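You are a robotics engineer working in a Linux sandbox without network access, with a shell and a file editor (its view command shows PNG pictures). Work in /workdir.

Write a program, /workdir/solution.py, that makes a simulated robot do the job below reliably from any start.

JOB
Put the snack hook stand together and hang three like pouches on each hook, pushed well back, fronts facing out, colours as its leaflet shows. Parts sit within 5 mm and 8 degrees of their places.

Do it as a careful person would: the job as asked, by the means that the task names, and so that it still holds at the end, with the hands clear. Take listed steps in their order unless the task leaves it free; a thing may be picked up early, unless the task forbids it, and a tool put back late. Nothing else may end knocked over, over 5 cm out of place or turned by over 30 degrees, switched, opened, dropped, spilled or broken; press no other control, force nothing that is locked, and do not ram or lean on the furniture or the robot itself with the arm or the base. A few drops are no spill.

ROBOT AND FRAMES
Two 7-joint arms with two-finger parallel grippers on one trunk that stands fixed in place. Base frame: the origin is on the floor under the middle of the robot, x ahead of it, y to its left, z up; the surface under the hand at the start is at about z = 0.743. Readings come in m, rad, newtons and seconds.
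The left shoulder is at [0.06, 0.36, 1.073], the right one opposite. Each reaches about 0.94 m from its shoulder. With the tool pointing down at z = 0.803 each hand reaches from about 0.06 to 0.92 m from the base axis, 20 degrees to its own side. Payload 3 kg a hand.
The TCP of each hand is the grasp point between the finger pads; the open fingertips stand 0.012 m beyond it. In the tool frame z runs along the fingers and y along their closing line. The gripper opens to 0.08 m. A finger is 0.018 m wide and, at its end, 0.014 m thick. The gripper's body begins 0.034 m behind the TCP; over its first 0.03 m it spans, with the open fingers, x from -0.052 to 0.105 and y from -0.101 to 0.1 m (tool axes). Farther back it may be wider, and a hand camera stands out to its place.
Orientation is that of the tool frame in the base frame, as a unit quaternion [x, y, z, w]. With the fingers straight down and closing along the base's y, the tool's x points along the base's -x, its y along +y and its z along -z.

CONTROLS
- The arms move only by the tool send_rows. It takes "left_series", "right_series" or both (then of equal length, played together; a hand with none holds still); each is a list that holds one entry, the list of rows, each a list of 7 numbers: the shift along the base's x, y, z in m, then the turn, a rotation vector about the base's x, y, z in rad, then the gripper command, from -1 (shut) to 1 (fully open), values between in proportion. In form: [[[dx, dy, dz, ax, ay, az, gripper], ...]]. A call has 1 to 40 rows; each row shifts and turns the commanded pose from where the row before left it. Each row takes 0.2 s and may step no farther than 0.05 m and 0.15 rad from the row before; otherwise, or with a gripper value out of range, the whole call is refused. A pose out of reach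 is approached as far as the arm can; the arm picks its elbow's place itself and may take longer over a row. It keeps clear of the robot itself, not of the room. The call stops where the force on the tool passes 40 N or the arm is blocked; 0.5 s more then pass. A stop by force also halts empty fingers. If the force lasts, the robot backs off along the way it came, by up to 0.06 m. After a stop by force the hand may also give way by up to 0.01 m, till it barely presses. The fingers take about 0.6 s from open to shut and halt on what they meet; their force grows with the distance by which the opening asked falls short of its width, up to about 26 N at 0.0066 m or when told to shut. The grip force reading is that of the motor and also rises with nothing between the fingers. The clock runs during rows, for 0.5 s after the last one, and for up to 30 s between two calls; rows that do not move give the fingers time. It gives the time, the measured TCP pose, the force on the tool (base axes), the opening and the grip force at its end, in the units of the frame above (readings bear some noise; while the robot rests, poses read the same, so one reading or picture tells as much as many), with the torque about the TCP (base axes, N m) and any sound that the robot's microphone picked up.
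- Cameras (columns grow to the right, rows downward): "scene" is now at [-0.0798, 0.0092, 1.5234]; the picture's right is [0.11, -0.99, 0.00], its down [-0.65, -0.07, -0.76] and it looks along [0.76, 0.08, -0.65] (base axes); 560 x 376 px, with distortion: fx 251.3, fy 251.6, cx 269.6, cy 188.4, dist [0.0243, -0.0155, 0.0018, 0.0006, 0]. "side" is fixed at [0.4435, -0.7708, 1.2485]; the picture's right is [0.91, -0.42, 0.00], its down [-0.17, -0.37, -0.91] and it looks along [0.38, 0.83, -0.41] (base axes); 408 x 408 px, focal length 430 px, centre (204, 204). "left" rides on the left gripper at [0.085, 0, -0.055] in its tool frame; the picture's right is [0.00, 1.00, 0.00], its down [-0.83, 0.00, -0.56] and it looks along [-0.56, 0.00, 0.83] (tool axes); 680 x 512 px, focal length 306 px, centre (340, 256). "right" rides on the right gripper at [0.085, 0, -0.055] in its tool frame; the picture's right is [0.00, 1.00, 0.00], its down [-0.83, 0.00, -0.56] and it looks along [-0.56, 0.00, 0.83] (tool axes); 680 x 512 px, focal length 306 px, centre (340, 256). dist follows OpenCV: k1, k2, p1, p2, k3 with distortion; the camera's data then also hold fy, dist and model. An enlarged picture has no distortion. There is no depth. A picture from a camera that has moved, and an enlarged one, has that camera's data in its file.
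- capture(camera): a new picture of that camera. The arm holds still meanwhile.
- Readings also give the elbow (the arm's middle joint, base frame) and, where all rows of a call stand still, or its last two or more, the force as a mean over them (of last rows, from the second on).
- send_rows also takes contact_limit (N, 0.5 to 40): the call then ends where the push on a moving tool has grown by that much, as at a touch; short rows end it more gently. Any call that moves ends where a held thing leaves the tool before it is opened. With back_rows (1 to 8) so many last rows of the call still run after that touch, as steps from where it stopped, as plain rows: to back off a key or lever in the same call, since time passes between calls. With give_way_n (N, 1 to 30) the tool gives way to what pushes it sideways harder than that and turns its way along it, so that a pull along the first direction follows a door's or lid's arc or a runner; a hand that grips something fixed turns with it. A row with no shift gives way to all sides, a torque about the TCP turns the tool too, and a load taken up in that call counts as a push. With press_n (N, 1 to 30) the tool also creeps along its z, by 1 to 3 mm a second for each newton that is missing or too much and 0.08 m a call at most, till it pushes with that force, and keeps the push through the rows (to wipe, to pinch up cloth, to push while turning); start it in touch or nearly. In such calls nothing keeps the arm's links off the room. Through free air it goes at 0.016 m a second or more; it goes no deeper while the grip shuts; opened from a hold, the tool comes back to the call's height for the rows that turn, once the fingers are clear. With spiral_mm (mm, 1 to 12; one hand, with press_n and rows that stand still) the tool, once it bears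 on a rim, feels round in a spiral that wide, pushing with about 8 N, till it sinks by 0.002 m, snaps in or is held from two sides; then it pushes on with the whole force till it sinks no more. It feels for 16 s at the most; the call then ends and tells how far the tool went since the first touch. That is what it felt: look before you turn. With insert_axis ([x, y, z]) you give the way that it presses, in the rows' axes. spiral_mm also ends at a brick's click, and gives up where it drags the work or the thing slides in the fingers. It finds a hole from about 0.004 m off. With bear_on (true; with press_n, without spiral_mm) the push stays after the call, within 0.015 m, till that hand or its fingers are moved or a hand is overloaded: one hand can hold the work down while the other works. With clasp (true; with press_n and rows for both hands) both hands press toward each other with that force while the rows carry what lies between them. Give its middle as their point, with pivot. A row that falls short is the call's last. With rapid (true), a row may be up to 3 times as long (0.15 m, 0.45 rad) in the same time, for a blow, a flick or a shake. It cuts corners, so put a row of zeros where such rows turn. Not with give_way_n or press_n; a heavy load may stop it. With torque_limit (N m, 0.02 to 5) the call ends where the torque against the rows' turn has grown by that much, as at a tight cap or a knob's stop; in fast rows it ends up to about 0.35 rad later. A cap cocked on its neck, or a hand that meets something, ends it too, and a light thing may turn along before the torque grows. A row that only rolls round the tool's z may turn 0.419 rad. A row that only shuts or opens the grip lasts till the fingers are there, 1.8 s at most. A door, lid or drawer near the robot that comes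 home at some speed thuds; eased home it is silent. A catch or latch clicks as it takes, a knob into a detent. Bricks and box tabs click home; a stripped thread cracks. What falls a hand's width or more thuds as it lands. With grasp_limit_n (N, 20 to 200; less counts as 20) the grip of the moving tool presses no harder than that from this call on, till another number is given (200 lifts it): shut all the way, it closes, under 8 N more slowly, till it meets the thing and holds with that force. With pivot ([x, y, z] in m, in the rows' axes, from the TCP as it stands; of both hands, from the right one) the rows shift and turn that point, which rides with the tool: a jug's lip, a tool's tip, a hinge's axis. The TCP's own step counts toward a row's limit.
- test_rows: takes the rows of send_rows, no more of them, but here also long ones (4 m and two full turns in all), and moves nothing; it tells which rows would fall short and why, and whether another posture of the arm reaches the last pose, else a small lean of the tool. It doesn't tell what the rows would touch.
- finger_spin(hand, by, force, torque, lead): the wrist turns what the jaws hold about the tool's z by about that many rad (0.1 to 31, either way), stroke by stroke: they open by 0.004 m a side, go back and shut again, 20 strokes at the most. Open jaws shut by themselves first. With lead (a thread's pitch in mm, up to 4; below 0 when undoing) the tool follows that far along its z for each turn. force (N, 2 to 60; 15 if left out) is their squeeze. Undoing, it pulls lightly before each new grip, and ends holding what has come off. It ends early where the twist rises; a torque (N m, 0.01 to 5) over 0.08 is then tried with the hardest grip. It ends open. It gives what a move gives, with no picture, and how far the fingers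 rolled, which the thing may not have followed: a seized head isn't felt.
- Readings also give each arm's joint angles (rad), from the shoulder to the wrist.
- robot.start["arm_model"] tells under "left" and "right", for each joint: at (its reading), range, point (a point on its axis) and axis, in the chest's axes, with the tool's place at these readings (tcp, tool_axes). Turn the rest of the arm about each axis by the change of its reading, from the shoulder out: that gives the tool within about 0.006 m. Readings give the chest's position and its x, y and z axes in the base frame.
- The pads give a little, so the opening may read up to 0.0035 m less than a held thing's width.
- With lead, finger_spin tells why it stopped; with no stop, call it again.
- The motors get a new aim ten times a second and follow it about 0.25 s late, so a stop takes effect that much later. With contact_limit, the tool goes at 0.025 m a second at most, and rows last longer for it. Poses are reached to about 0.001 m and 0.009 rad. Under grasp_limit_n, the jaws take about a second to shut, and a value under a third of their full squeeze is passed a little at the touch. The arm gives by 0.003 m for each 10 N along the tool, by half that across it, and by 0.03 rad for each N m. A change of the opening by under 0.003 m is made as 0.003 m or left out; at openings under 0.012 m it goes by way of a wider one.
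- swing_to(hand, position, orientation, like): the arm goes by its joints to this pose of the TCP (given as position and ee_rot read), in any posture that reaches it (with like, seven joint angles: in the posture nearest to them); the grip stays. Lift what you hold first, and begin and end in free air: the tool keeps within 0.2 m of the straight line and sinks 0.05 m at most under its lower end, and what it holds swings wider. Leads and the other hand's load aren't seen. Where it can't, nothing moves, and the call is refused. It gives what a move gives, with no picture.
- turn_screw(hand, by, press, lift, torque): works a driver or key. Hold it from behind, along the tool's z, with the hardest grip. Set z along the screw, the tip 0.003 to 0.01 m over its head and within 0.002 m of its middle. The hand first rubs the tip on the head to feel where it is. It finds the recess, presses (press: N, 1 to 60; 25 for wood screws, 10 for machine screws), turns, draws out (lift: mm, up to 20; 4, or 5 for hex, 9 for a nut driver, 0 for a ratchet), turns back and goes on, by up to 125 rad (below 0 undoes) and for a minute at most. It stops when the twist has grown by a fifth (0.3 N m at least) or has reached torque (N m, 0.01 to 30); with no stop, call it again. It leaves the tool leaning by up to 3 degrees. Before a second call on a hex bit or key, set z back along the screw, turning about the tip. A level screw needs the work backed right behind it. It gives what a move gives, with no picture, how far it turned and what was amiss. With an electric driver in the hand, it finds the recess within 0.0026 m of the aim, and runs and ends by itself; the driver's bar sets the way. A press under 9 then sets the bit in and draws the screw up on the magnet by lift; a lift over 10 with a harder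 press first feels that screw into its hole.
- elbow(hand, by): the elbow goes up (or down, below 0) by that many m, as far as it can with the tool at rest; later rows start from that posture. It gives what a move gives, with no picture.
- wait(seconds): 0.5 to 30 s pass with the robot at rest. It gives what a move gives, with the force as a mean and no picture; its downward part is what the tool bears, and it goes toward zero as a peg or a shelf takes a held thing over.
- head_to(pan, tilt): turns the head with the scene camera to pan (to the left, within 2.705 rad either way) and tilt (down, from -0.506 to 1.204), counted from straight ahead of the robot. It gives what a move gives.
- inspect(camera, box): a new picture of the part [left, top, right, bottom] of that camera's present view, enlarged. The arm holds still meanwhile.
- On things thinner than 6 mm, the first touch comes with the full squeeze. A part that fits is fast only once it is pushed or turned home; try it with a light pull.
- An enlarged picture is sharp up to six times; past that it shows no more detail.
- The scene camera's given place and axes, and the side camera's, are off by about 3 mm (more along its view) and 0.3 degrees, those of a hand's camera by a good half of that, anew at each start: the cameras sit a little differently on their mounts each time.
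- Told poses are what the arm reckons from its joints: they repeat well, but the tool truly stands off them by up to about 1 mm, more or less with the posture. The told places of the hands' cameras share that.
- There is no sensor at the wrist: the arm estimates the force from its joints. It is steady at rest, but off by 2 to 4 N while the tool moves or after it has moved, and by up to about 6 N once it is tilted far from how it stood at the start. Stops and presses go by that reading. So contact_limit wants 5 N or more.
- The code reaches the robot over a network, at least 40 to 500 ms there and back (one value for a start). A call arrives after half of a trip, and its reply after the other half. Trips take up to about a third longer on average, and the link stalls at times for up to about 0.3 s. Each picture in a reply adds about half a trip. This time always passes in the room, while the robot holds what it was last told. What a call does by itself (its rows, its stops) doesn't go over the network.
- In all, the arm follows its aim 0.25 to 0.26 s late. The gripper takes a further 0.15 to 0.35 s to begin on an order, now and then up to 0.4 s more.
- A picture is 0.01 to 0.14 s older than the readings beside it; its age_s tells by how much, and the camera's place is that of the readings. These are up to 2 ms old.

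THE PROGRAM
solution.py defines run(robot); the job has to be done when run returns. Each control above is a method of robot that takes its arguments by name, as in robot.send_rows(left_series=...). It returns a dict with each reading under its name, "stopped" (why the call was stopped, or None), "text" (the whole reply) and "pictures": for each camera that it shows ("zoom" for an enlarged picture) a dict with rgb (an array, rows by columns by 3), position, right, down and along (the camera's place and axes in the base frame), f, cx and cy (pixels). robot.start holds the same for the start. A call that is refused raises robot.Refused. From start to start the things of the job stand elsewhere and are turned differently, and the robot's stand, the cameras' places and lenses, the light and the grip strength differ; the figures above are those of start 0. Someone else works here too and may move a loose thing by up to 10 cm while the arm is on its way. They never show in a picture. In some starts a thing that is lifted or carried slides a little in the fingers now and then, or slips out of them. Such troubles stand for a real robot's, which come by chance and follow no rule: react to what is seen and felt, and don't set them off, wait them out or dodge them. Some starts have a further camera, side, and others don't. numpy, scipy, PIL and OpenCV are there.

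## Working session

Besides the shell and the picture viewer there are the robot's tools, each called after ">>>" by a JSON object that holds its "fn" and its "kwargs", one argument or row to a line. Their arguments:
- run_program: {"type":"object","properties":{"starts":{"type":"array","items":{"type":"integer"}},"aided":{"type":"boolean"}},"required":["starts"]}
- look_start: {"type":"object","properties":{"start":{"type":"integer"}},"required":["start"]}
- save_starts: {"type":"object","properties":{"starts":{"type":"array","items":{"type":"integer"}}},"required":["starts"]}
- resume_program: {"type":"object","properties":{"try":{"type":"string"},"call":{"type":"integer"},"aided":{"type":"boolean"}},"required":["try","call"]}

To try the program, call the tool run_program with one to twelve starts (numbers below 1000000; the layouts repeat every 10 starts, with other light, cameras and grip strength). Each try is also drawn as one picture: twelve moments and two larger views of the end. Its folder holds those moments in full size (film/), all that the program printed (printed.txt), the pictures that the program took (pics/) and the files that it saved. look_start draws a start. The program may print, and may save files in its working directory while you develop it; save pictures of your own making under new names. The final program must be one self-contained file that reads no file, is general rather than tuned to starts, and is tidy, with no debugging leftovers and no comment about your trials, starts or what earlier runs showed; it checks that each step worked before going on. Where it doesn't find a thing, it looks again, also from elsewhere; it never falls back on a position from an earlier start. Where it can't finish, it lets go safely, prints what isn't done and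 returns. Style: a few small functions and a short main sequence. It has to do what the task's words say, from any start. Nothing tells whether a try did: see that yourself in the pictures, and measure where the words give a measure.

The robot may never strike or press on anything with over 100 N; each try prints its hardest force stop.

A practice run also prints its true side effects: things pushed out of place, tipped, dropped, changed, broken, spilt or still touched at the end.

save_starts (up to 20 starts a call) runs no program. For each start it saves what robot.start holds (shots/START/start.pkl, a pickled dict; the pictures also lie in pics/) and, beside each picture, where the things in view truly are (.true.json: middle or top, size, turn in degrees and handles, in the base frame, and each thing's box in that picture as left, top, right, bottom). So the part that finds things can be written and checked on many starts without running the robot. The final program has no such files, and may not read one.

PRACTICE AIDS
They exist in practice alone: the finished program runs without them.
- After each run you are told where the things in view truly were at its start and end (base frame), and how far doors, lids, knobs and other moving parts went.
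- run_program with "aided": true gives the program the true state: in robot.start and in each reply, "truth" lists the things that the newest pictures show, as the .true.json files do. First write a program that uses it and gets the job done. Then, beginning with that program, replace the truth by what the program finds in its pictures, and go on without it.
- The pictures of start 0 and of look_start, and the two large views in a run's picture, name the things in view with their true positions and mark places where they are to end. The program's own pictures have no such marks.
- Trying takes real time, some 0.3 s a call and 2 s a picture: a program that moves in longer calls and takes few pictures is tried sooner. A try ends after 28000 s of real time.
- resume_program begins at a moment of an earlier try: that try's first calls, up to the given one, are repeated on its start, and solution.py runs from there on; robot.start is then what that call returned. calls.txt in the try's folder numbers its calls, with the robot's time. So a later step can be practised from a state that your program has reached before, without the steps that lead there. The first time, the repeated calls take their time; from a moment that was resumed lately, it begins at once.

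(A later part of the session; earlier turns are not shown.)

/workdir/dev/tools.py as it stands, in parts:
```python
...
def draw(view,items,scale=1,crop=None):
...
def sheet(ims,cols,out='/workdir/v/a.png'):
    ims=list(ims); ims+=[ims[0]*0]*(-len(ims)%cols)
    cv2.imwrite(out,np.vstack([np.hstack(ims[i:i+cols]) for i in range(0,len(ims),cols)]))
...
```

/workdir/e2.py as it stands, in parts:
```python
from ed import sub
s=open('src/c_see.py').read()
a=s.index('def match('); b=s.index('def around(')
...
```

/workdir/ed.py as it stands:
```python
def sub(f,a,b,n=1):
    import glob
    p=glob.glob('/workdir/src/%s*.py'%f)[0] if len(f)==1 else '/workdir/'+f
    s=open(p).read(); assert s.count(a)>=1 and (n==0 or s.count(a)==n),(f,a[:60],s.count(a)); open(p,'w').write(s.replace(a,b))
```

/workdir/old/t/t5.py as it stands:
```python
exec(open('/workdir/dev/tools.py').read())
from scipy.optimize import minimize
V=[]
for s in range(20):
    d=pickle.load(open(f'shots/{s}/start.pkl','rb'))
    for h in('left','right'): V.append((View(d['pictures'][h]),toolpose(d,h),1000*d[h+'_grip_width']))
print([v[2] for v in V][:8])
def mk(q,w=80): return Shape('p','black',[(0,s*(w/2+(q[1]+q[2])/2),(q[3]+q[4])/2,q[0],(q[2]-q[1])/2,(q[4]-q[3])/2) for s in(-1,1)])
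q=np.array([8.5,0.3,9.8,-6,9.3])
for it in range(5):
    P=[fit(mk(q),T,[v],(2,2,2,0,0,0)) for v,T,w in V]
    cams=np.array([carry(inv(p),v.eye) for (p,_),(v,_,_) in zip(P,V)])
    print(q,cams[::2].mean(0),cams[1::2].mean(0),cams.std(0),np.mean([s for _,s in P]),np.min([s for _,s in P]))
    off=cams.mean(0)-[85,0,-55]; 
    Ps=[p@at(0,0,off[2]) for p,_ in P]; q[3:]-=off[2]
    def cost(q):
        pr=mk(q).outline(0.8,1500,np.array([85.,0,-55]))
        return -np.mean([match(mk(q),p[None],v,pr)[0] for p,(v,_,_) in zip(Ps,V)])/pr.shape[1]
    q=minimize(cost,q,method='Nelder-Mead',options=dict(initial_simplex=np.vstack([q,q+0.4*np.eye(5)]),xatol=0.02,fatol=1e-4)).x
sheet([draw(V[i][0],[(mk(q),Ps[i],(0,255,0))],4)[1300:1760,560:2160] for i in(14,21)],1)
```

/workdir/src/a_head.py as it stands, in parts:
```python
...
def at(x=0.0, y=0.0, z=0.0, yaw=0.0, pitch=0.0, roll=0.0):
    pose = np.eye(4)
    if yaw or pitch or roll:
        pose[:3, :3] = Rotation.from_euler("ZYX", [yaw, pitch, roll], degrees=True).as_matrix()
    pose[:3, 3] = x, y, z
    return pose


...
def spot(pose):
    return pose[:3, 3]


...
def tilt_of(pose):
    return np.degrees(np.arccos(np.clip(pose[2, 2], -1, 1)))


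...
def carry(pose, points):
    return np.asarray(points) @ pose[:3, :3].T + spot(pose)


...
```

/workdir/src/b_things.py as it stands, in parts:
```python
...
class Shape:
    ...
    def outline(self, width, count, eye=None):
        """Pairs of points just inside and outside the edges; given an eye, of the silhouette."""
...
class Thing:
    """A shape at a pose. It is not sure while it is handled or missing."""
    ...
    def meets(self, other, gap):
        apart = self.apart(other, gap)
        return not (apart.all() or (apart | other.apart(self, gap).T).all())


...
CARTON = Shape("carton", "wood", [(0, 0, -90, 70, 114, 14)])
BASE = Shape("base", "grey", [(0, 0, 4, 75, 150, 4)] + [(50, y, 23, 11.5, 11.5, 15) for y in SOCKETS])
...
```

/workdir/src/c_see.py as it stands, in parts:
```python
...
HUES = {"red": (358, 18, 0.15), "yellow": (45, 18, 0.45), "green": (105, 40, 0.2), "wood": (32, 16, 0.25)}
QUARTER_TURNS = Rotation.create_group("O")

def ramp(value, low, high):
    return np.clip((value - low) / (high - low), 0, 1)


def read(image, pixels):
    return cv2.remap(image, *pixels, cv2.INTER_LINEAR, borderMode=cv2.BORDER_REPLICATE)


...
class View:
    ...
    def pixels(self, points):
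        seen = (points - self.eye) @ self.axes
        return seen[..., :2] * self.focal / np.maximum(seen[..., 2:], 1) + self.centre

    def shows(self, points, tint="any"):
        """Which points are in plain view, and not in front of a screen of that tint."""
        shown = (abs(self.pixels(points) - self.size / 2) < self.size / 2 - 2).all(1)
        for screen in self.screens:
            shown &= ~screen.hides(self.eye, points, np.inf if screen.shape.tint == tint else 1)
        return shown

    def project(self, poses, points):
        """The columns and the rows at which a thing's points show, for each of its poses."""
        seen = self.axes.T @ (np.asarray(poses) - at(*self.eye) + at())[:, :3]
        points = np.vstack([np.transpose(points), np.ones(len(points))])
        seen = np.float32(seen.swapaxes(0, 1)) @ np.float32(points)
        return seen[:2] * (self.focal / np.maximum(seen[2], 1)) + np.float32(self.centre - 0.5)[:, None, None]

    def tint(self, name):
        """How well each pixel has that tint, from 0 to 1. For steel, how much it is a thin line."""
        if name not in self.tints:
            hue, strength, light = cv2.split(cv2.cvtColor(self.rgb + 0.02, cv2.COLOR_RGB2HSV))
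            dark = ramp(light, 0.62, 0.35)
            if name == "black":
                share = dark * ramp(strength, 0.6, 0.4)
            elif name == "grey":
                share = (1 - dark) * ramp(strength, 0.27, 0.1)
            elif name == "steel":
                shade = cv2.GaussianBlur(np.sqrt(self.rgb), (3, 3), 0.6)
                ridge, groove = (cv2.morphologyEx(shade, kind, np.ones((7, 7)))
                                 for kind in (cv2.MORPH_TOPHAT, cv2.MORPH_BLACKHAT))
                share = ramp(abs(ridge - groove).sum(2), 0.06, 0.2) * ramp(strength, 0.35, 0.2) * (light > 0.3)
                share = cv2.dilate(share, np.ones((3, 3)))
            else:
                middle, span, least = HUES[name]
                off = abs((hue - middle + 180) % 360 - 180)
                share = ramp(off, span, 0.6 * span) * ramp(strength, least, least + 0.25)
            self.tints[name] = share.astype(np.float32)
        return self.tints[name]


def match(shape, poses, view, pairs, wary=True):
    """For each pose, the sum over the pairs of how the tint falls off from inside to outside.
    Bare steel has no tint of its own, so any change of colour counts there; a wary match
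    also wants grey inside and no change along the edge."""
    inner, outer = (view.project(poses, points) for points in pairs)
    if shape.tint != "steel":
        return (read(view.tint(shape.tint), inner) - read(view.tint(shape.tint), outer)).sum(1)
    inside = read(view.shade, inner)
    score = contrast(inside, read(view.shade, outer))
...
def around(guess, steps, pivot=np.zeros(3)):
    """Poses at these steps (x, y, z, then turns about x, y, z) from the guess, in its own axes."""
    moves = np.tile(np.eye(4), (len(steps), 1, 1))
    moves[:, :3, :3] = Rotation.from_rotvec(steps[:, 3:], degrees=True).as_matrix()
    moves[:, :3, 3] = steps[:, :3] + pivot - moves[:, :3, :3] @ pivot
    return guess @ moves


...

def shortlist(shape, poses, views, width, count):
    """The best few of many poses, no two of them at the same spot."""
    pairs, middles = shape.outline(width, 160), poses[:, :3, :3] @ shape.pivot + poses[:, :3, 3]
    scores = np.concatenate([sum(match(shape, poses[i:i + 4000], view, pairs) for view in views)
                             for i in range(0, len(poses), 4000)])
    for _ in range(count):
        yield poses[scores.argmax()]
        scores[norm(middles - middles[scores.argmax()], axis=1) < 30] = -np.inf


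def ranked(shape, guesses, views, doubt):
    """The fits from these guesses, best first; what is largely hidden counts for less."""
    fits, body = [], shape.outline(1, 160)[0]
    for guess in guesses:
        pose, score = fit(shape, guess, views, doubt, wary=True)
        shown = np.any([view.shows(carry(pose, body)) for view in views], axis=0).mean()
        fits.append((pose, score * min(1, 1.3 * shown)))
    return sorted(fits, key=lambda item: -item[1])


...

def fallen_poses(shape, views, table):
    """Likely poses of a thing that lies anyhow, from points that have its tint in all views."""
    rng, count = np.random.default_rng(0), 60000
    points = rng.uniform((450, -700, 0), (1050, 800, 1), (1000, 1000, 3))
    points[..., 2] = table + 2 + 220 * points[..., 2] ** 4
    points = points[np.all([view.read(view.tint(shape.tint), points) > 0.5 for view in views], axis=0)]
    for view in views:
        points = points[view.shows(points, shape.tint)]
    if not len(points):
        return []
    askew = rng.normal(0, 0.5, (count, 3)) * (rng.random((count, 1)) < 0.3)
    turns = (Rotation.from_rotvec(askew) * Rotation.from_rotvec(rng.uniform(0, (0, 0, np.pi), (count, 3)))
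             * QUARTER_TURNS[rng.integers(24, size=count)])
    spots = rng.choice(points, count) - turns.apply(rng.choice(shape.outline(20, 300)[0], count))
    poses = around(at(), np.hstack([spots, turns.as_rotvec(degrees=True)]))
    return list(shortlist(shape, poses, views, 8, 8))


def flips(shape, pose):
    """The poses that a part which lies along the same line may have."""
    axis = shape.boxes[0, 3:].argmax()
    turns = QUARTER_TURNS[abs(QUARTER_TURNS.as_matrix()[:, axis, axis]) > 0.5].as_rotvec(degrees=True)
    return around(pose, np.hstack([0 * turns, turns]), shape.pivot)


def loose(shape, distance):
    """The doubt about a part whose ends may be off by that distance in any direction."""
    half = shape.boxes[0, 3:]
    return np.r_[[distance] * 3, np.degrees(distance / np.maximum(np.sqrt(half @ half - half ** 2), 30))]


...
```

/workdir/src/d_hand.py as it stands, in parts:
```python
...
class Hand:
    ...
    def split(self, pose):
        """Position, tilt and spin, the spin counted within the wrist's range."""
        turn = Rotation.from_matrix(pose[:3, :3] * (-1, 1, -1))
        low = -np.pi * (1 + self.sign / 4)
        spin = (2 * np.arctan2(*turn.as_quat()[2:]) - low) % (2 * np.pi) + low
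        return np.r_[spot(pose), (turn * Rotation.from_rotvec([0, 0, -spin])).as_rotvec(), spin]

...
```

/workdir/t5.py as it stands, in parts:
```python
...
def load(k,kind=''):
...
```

View /workdir/v/a.png

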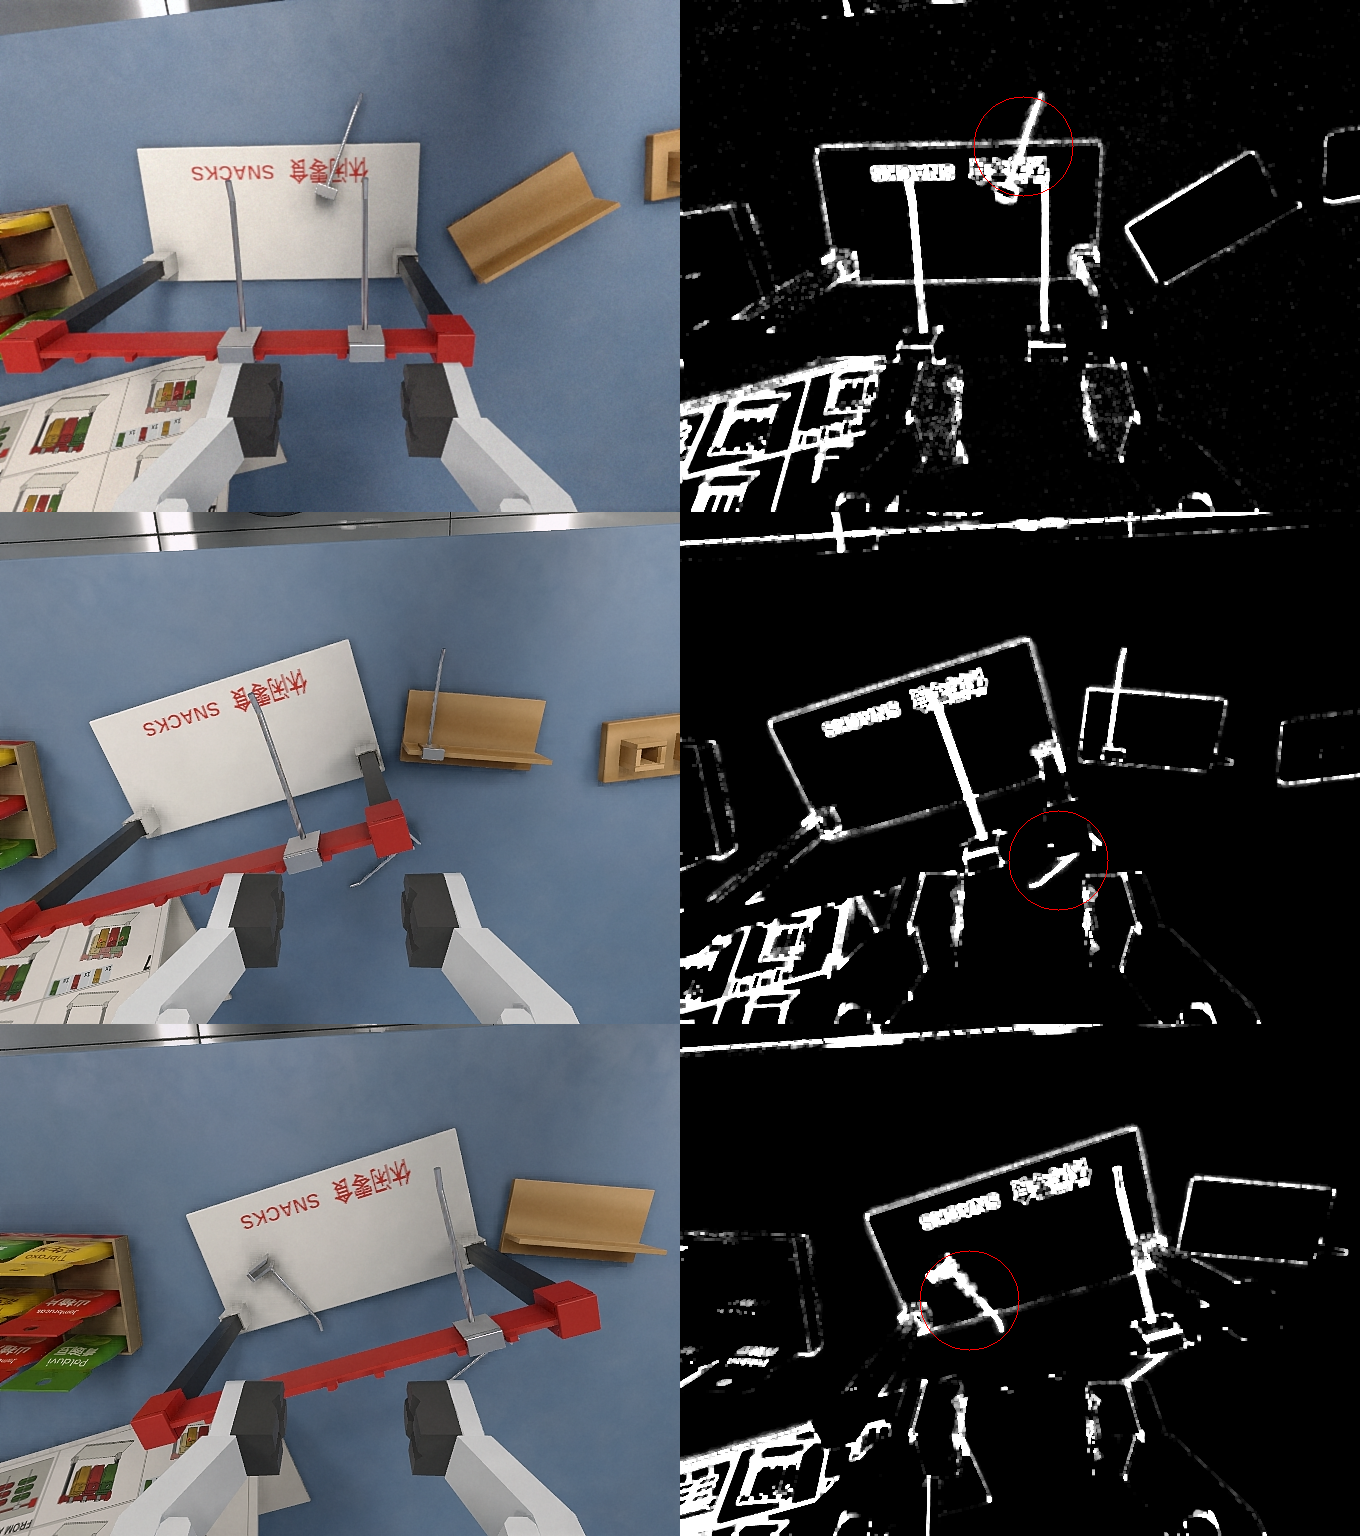

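```bash
cd /workdir && cat > e3.py <<'E'
from ed import sub
def between(f,a,b,new):
    s=open(f).read(); i=s.index(a); j=s.index(b,i); open(f,'w').write(s[:i]+new+s[j:])
open('ed.py','a').write('''
def between(f,a,b,new):
    import glob
    p=glob.glob('/workdir/src/%s*.py'%f)[0] if len(f)==1 else '/workdir/'+f
    s=open(p).read(); i=s.index(a); j=s.index(b,i) if b else len(s); open(p,'w').write(s[:i]+new+s[j:])
''')
sub('c','''        return self.tints[name]
''','''        return self.tints[name]

    def spare(self, tint):
        """The same, with the known things of that tint blotted out."""
        image = self.tint(tint).copy()
        for screen in self.screens:
            for box in screen.shape.boxes if screen.shape.tint in (tint, None) else ():
                corners = self.pixels(carry(screen.pose, box[:3] + (box[3:] + 3) * CORNERS))
                cv2.fillConvexPoly(image, cv2.convexHull(np.int32(corners.clip(-9999, 9999))), 0)
        return image
''')
sub('c','QUARTER_TURNS = ','CORNERS = np.array(list(product((-1, 1), repeat=3)))\nQUARTER_TURNS = ')
sub('c','shade = cv2.GaussianBlur(np.sqrt(self.rgb), (3, 3), 0.6)','shade = cv2.GaussianBlur(self.shade, (3, 3), 0.6)')
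between('src/c_see.py','def shortlist(','def ranked(','''def shortlist(shape, poses, views, width, count, spacing=30):
    """The best few of many poses, no two of them at the same spot."""
    (inner, outer), scores = shape.outline(width, 160), np.zeros(len(poses))
    for view in views:
        image = view.spare(shape.tint)
        for some in np.array_split(np.arange(len(poses)), 100):
            scores[some] += (read(image, view.project(poses[some], inner))
                             - read(image, view.project(poses[some], outer))).sum(1)
    middles = poses[:, :3, :3] @ shape.pivot + poses[:, :3, 3]
    for _ in range(count):
        yield poses[scores.argmax()]
        scores[norm(middles - middles[scores.argmax()], axis=1) < spacing] = -np.inf


''')
between('src/c_see.py','def fallen_poses(','def flips(','''def fallen_poses(shape, views, table):
    """Likely poses of a thing that lies anyhow, grown from points that have its tint in the views."""
    rng, count = np.random.default_rng(0), 200000
    points = rng.uniform((470, -700, 0), (1000, 800, 1), (2000, 1000, 3))
    points[..., 2] = table + 2 + 14 * rng.random(1000) + 200 * points[..., 2] ** 8
    tinted = [read(view.spare(shape.tint), np.float32(view.pixels(points).T)).T > 0.5 for view in views]
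    points, votes = points[sum(tinted) > 1], sum(tinted)[sum(tinted) > 1]
    points = points[votes >= sum(view.shows(points, shape.tint) for view in views)]
    if not len(points):
        return []
    askew = rng.normal(0, 0.5, (count, 3)) * (rng.random((count, 1)) < 0.3)
    turns = (Rotation.from_rotvec(askew) * Rotation.from_rotvec(rng.uniform(0, (0, 0, np.pi), (count, 3)))
             * QUARTER_TURNS[rng.integers(24, size=count)])
    spots = rng.choice(points, count) - turns.apply(rng.choice(shape.outline(20, 300)[0], count))
    poses = around(at(), np.hstack([spots, turns.as_rotvec(degrees=True)]))
    for width, kept in ((14, 200), (10, 80), (7, 40), (5, 25)):
        steps = rng.normal(0, loose(shape, width / 2), (count // 5 // kept, 6))
        poses = np.vstack([around(pose, steps * rng.random((len(steps), 1)), shape.pivot)
                           for pose in shortlist(shape, poses, views, width, kept, 15)])
    return list(shortlist(shape, poses, views, 5, 12))


''')
E
python e3.py; cat > t8.py <<'E'
exec(open('t5.py').read())
def err(p,T,mid):
    if not T: return '--'
    t=min(T,key=lambda t:norm(t[2]-carry(p,mid))); return '%d/%d'%(norm(t[2]-carry(p,mid)),abs(tilt_of(p)-t[1]))
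if sys.argv[0]=='t8.py':
 for k in sys.argv[1:]:
  for r,sh,V,T,mid in load('track',k):
    t0=time.time(); G=fallen_poses(sh,V,r['table']); t1=time.time(); F=ranked(sh,G,V,loose(sh,4))
    print(r['tag'],sh.name[:3],'%d+%ds'%(t1-t0,time.time()-t1),'rank',next((i for i,g in enumerate(G) if int(err(g,T,mid).split('/')[0].replace('--','999'))<25),'X'),*['%.2f:%s'%(s,err(p,T,mid)) for p,s in F[:4]],flush=True)
E
(python t8.py hook upr cross > o1.txt &  python t8.py pouch > o2.txt; wait); cat o1.txt o2.txt
```

```text
34:69 hoo 3+1s rank 6 0.96:2/0 0.68:700/144 0.53:779/13 0.46:738/13
43:64 hoo 3+2s rank X 0.83:141/108 0.74:181/167 0.74:90/167 0.69:159/166
50:58 hoo 7+2s rank X 0.55:15/119 0.48:209/163 0.44:258/1 0.18:160/64
50:73 hoo 5+3s rank X 0.58:228/158 0.47:242/163 0.44:205/0 0.41:227/160
50:78 hoo 5+2s rank 11 0.81:21/152 0.53:61/163 0.47:123/66 0.39:36/101
55:50 hoo 4+3s rank 0 0.80:3/1 0.62:155/66 0.57:135/65 0.54:746/79
57:58 hoo 4+3s rank 3 0.49:1/8 0.31:275/72 0.29:265/75 0.24:352/5
57:67 hoo 5+2s rank 10 0.42:169/83 0.35:23/76 0.33:120/12 0.29:337/80
59:60 hoo 4+2s rank 1 0.79:1/6 0.76:231/54 0.43:51/17 0.25:171/40
54:61 hoo 4+2s rank X 0.56:227/165 0.52:256/163 0.49:209/78 0.40:280/160
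59:72 hoo 5+3s rank X 0.75:396/54 0.68:269/154 0.44:199/11 0.40:203/6
51:32 upr 5+1s rank 0 0.51:2/0 0.38:38/26 0.31:127/75 0.28:62/59
53:38 upr 4+1s rank 0 0.92:1/0 0.75:34/2 0.74:22/179 0.65:52/179
52:58 cro 5+1s rank 0 0.85:1/0 0.51:33/83 0.42:69/84 0.22:110/37
34:38 cro 3+1s rank 0 0.90:1/0 0.63:21/80 0.47:172/50 0.42:60/73
41:112 red 3+1s rank 0 0.53:4/49 0.41:160/78 0.40:44/21 0.37:135/23
50:98 gre 4+3s rank 0 0.72:1/1 0.39:36/16 0.34:32/41 0.32:60/81
50:127 red 4+2s rank 0 0.70:4/0 0.70:4/0 0.70:4/0 0.43:86/48
50:276 red 5+2s rank 0 0.64:3/0 0.61:4/0 0.42:43/54 0.38:40/11
50:295 yel 4+2s rank 0 0.64:2/1 0.50:3/2 0.35:50/56 0.33:48/44
50:305 gre 4+2s rank 11 0.39:80/71 0.25:90/53 0.23:84/65 0.23:40/69
54:97 gre 4+2s rank 0 0.62:2/1 0.62:2/1 0.62:2/1 0.62:2/1
54:105 gre 4+3s rank 0 0.72:2/0 0.72:2/0 0.72:2/1 0.72:2/0
54:119 red 4+1s rank X 0.42:78/1 0.38:28/122 0.27:130/47 0.26:151/46
54:160 gre 4+2s rank 0 0.66:1/2 0.66:1/2 0.40:34/1 0.34:30/36
54:179 red 4+2s rank 0 0.69:2/1 0.68:2/1 0.46:40/14 0.36:22/2
54:226 gre 4+3s rank 0 0.42:1/4 0.35:37/4 0.31:59/59 0.31:28/15
54:258 yel 4+3s rank 0 0.57:1/1 0.36:94/127 0.32:26/170 0.32:132/44
58:121 gre 4+2s rank 0 0.63:1/1 0.34:85/45 0.32:31/174 0.32:34/6
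58:149 red 4+3s rank 0 0.75:0/2 0.75:0/2 0.75:0/2 0.75:0/2
58:161 yel 5+2s rank 0 0.51:0/0 0.34:105/151 0.31:142/149 0.31:28/176
58:167 gre 4+3s rank 0 0.73:2/1 0.37:34/8 0.34:57/76 0.33:43/19
58:200 gre 4+2s rank 0 0.54:1/0 0.34:38/66 0.32:97/43 0.32:70/50
```

```bash
cd /workdir && cat > t9.py <<'E'
exec(open('t8.py').read())
ims=[]
for r,sh,V,T,mid in load('track',sys.argv[1]):
    F=ranked(sh,fallen_poses(sh,V,r['table']),V,loose(sh,4))
    print(r['tag'],[(round(s,2),(carry(p,mid)-(0,0,r['table'])).round().tolist()) for p,s in F[:3]])
    for v in (V+V)[:3]: ims.append(cv2.resize(draw(v,[(sh,p,(0,255,0) if i<1 else (255,0,255)) for i,(p,s) in enumerate(F[:int(sys.argv[2])])]),(510,384),interpolation=cv2.INTER_AREA))
sheet(ims,3)
E
python t9.py '43:64 59:72 57:67' 12
```

```text
43:64 [(np.float64(0.83), [663.0, 78.0, 5.0]), (0.74, [653.0, 38.0, 5.0]), (0.74, [639.0, 133.0, 5.0])]
57:67 [(np.float64(0.42), [627.0, 78.0, -2.0]), (np.float64(0.35), [762.0, 12.0, -0.0]), (np.float64(0.33), [661.0, -5.0, 4.0])]
59:72 [(0.75, [505.0, 223.0, 20.0]), (0.68, [644.0, 105.0, 3.0]), (np.float64(0.44), [635.0, -57.0, 12.0])]
```

View /workdir/v/a.png

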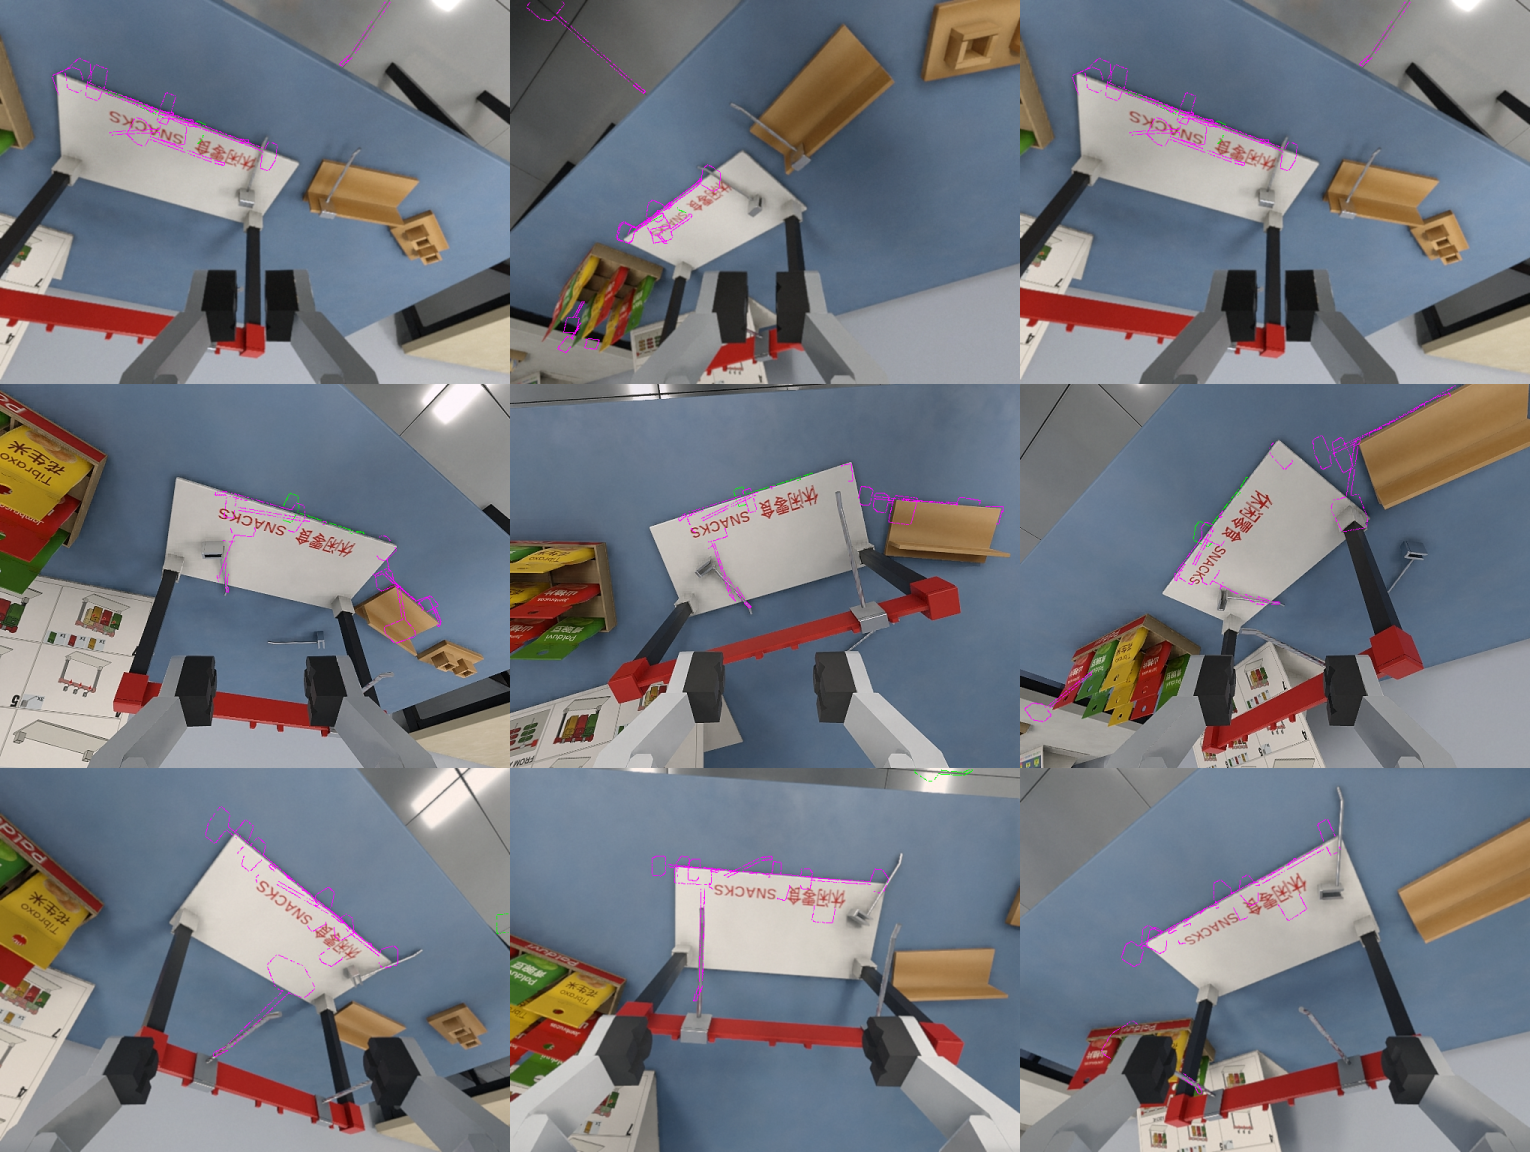

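```bash
cd /workdir && cat > e4.py <<'E'
from ed import *
between('c','''                shade = cv2.GaussianBlur(self.shade''','''            else:
                middle''','''                ground = cv2.medianBlur(np.uint8(np.minimum(160 * self.shade, 255)), 11) / np.float32(160)
                line = abs(cv2.GaussianBlur(self.shade, (3, 3), 0.6) - ground)
                line -= 0.7 * cv2.morphologyEx(ground, cv2.MORPH_GRADIENT, np.ones((7, 7)))
                share = ramp(line.sum(2), 0.04, 0.12) * ramp(strength, 0.35, 0.2) * (light > 0.25)
                share = cv2.dilate(share * (cv2.blur(self.tint("red"), (5, 5)) < 0.05), np.ones((3, 3)))
''')
sub('c','''        fits.append((pose, score * min(1, 1.3 * shown)))''','''        sunk = any(Thing(shape, pose).meets(screen, -4) for screen in views[0].screens if screen.shape is BASE)
        fits.append((pose, score * min(1, 1.3 * shown) * (not sunk)))''')
E
python e4.py; (python t8.py '34:69 43:64 50:58 50:73 50:78 55:50' > o1.txt &  python t8.py '57:58 57:67 59:60 54:61 59:72' > o2.txt; wait); cat o1.txt o2.txt
```

```text
34:69 hoo 3+2s rank 1 0.49:257/80 0.48:12/1 0.47:41/172 0.36:64/81
43:64 hoo 3+2s rank X 0.54:218/153 0.36:187/101 0.28:41/121 0.25:204/49
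50:58 hoo 4+4s rank 0 0.77:18/129 0.53:345/64 0.45:38/145 0.40:15/19
50:73 hoo 4+1s rank X 0.88:277/93 0.86:304/94 0.60:373/97 0.56:275/129
50:78 hoo 4+2s rank 0 0.91:388/93 0.81:545/37 0.48:497/114 0.45:455/153
55:50 hoo 4+3s rank 0 0.76:3/0 0.67:533/57 0.56:467/9 0.38:501/40
57:58 hoo 4+3s rank 0 0.82:481/38 0.79:446/40 0.45:451/34 0.43:489/14
57:67 hoo 4+2s rank 0 0.55:192/53 0.45:263/11 0.13:56/43 0.00:4/57
59:60 hoo 5+2s rank 0 0.88:308/33 0.79:1/2 0.76:246/44 0.76:207/57
54:61 hoo 4+1s rank X 0.41:405/52 0.26:447/111 0.22:252/65 0.15:476/48
59:72 hoo 4+1s rank X 0.64:370/44 0.55:454/123 0.49:296/24 0.42:342/124
```

```bash
cd /workdir && python t9.py '50:78 57:58 59:60' 3
```

```text
50:78 [(0.91, [963.0, 35.0, 164.0]), (0.81, [1003.0, -211.0, 11.0]), (0.48, [1020.0, -100.0, 145.0])]
57:58 [(0.82, [1039.0, -225.0, -0.0]), (0.79, [998.0, -202.0, 4.0]), (0.45, [500.0, -57.0, 22.0])]
59:60 [(np.float64(0.88), [520.0, 429.0, -23.0]), (0.79, [653.0, 153.0, 12.0]), (0.76, [529.0, 365.0, 1.0])]
```

View /workdir/v/a.png

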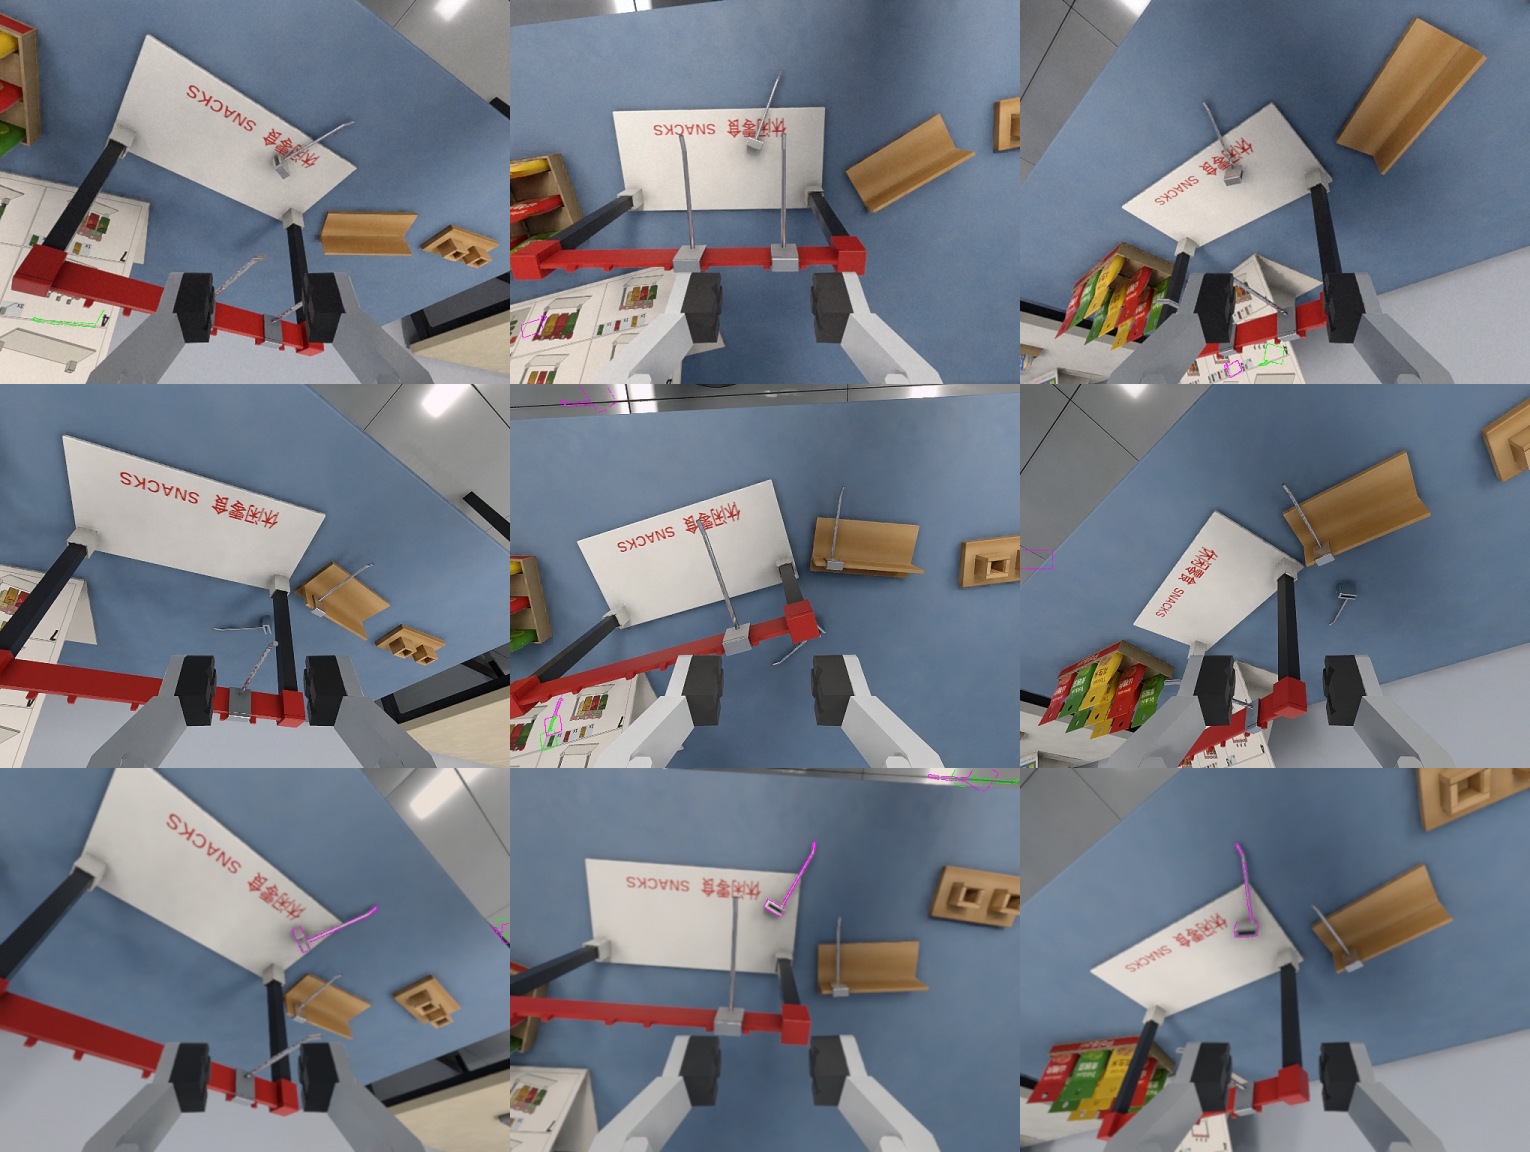

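```bash
cd /workdir && cat > e5.py <<'E'
from ed import *
between('c','''        shown = np.any([view.shows''','''    return sorted(fits''','''        shown = np.mean([view.shows(carry(pose, body)) for view in views])
        fits.append((pose, score * min(1, 1.5 * shown)))
''')
sub('c','''        image = self.tint(tint).copy()
''','''        image = np.pad(self.tint(tint)[1:-1, 1:-1], 1)
''')
E
python e5.py; cat > t10.py <<'E'
exec(open('t8.py').read())
def busy(pose,V):
    patch=np.array(list(product([0],[*range(-24,-9),*range(10,25)],range(-14,8))),float); o=[]
    for v in V:
        c=read(v.shade,v.project([pose],patch))[0]; s=v.shows(carry(pose,patch)); c=c/c.sum(1,keepdims=True)
        o.append(100*c[s].std(0).sum() if s.mean()>.5 else np.nan)
    return np.round(o,1)
for r,sh,V,T,mid in load('exam',''):
    F=ranked(sh,r['guesses'],V,loose(sh,4)); F=ranked(sh,flips(sh,F[0][0]),V,loose(sh,3))
    p=F[0][0]
    print(r['tag'],sh.name[:3],*['%.2f:%s'%(s,err(p,T,mid)) for p,s in F[:4]],*((busy(p,V),busy(p@at(z=-86,roll=180),V)) if sh.hole else ()))
E
(python t8.py hook '41:112 54:119' > o1.txt &  python t10.py > o2.txt; wait); cat o1.txt o2.txt
```

```text
34:69 hoo 3+1s rank 0 0.56:83/104 0.52:198/35 0.49:12/1 0.48:40/175
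43:64 hoo 3+2s rank X 0.54:68/86 0.54:218/153 0.43:45/73 0.37:188/10
50:58 hoo 4+3s rank 0 0.89:14/128 0.57:21/48 0.55:25/151 0.41:361/127
50:73 hoo 4+2s rank X 0.70:261/92 0.69:294/95 0.47:333/42 0.46:254/75
50:78 hoo 4+3s rank 0 0.75:417/81 0.71:388/87 0.70:20/157 0.67:443/94
55:50 hoo 4+3s rank 0 0.80:3/0 0.62:535/13 0.61:21/76 0.59:26/73
57:58 hoo 4+3s rank 1 0.50:2/11 0.39:486/15 0.35:344/8 0.26:460/44
57:67 hoo 4+3s rank 0 0.59:1/1 0.51:306/14 0.49:211/9 0.39:334/37
59:60 hoo 4+3s rank 0 0.82:1/3 0.64:246/57 0.56:211/58 0.54:195/42
54:61 hoo 4+2s rank X 0.31:310/128 0.29:261/136 0.26:246/102 0.21:262/120
59:72 hoo 3+2s rank X 0.45:396/108 0.41:418/64 0.37:361/117 0.33:308/65
41:112 red 3+1s rank 0 0.57:4/49 0.43:135/23 0.42:44/21 0.41:160/78
54:119 red 4+1s rank X 0.41:28/122 0.31:162/42 0.28:98/83 0.27:89/0
43:65 hoo -0.02:251/69 -0.03:253/4 -0.04:248/172 -0.06:255/90
50:74 hoo 0.70:1/0 0.52:16/168 0.47:13/91 0.46:13/86
50:79 hoo 0.74:0/0 0.55:17/169 0.48:12/85 0.42:12/86
50:80 hoo 0.59:1/0 0.43:11/10 0.40:18/170 0.34:11/87
55:51 hoo 0.71:1/0 0.46:12/81 0.40:17/86 0.31:13/86
55:52 hoo 0.85:1/0 0.64:11/84 0.62:18/3 0.57:13/84
57:59 hoo 0.57:1/1 0.38:13/72 0.37:11/85 0.37:16/77
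57:68 hoo 0.53:5/1 0.34:14/75 0.31:11/11 0.27:7/77
59:61 hoo 0.71:0/0 0.59:12/72 0.52:15/75 0.44:11/81
41:113 red 0.40:153/30 0.24:149/34 0.23:156/20 0.13:148/21 [nan nan] [ nan 19.6]
50:99 gre 0.56:1/1 0.54:1/1 0.44:2/13 0.42:0/13 [0.6 0.7 0.7] [6.7 8.  7.8]
50:128 red 0.00:4/0 0.00:4/0 0.00:4/1 0.00:4/1 [4.1 2.4 1.6] [1.1 5.  2. ]
50:290 red 0.42:786/6 0.40:786/6 0.38:786/2 0.37:786/2 [0.9 1.4 1.3] [ 0.9 11.9  9.6]
50:296 yel 0.45:3/1 0.44:2/0 0.39:2/3 0.38:2/3 [2.7 1.2 0.8] [9.  8.7 8.1]
50:307 gre 0.00:891/24 0.00:891/12 0.00:891/12 -0.00:891/24 [0.4 0.8 0.8] [0.4 2.  3. ]
54:106 gre 0.64:3/1 0.63:3/1 0.53:4/11 0.53:3/11 [0.5 0.6 0.5] [7.8 7.7 4.4]
54:120 red 0.45:1/4 0.44:1/4 0.35:1/90 0.34:1/91 [nan nan nan] [10.4 13.  10.7]
54:161 gre 0.53:2/1 0.52:2/1 0.49:2/2 0.46:2/2 [0.4 0.5 0.4] [5.7 7.3 3.5]
54:180 red 0.55:1/1 0.54:1/1 0.51:1/13 0.49:1/14 [0.9 1.  0.9] [12.2 12.2  9.5]
54:227 gre 0.19:214/87 0.16:215/88 0.14:222/85 0.13:213/88 [nan nan nan] [nan nan nan]
58:122 gre 0.52:1/2 0.52:1/2 0.42:1/177 0.41:1/177 [1.5 0.9 0.9] [5.5 4.2 4.6]
58:150 red 0.26:333/83 0.21:333/93 0.19:332/84 0.16:333/92 [nan nan nan] [nan nan nan]
58:168 gre 0.55:1/1 0.53:1/1 0.44:1/11 0.43:1/10 [1.  0.7 0.9] [7.1 7.3 7.6]
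58:201 gre 0.69:1048/6 0.67:1048/7 0.63:1047/11 0.62:1048/11 [0.5 0.5 0.5] [4.5 4.4 4.4]
51:33 upr 0.42:0/25 0.41:1/25 0.38:1/25 0.38:0/0
52:59 cro 0.84:1/0 0.84:1/0 0.68:4/84 0.62:5/84
```

```bash
cd /workdir && cat > t11.py <<'E'
exec(open('t8.py').read())
ims=[]
for r,sh,V,T,mid in load('exam',sys.argv[1]):
    F=ranked(sh,r['guesses'],V,loose(sh,4)); F=ranked(sh,flips(sh,F[0][0]),V,loose(sh,3))
    for v in (V+V)[:3]:
        S=v.screens; v.screens=[]
        ims.append(cv2.resize(draw(v,[(sh,F[0][0],(0,255,0))]+[(s.shape,s.pose,(255,255,0)) for s in S if s.shape is CARTON]),(510,384),interpolation=cv2.INTER_AREA))
sheet(ims,3)
E
python t11.py '41:113 54:120 50:296'
```

```text
(no output)
```

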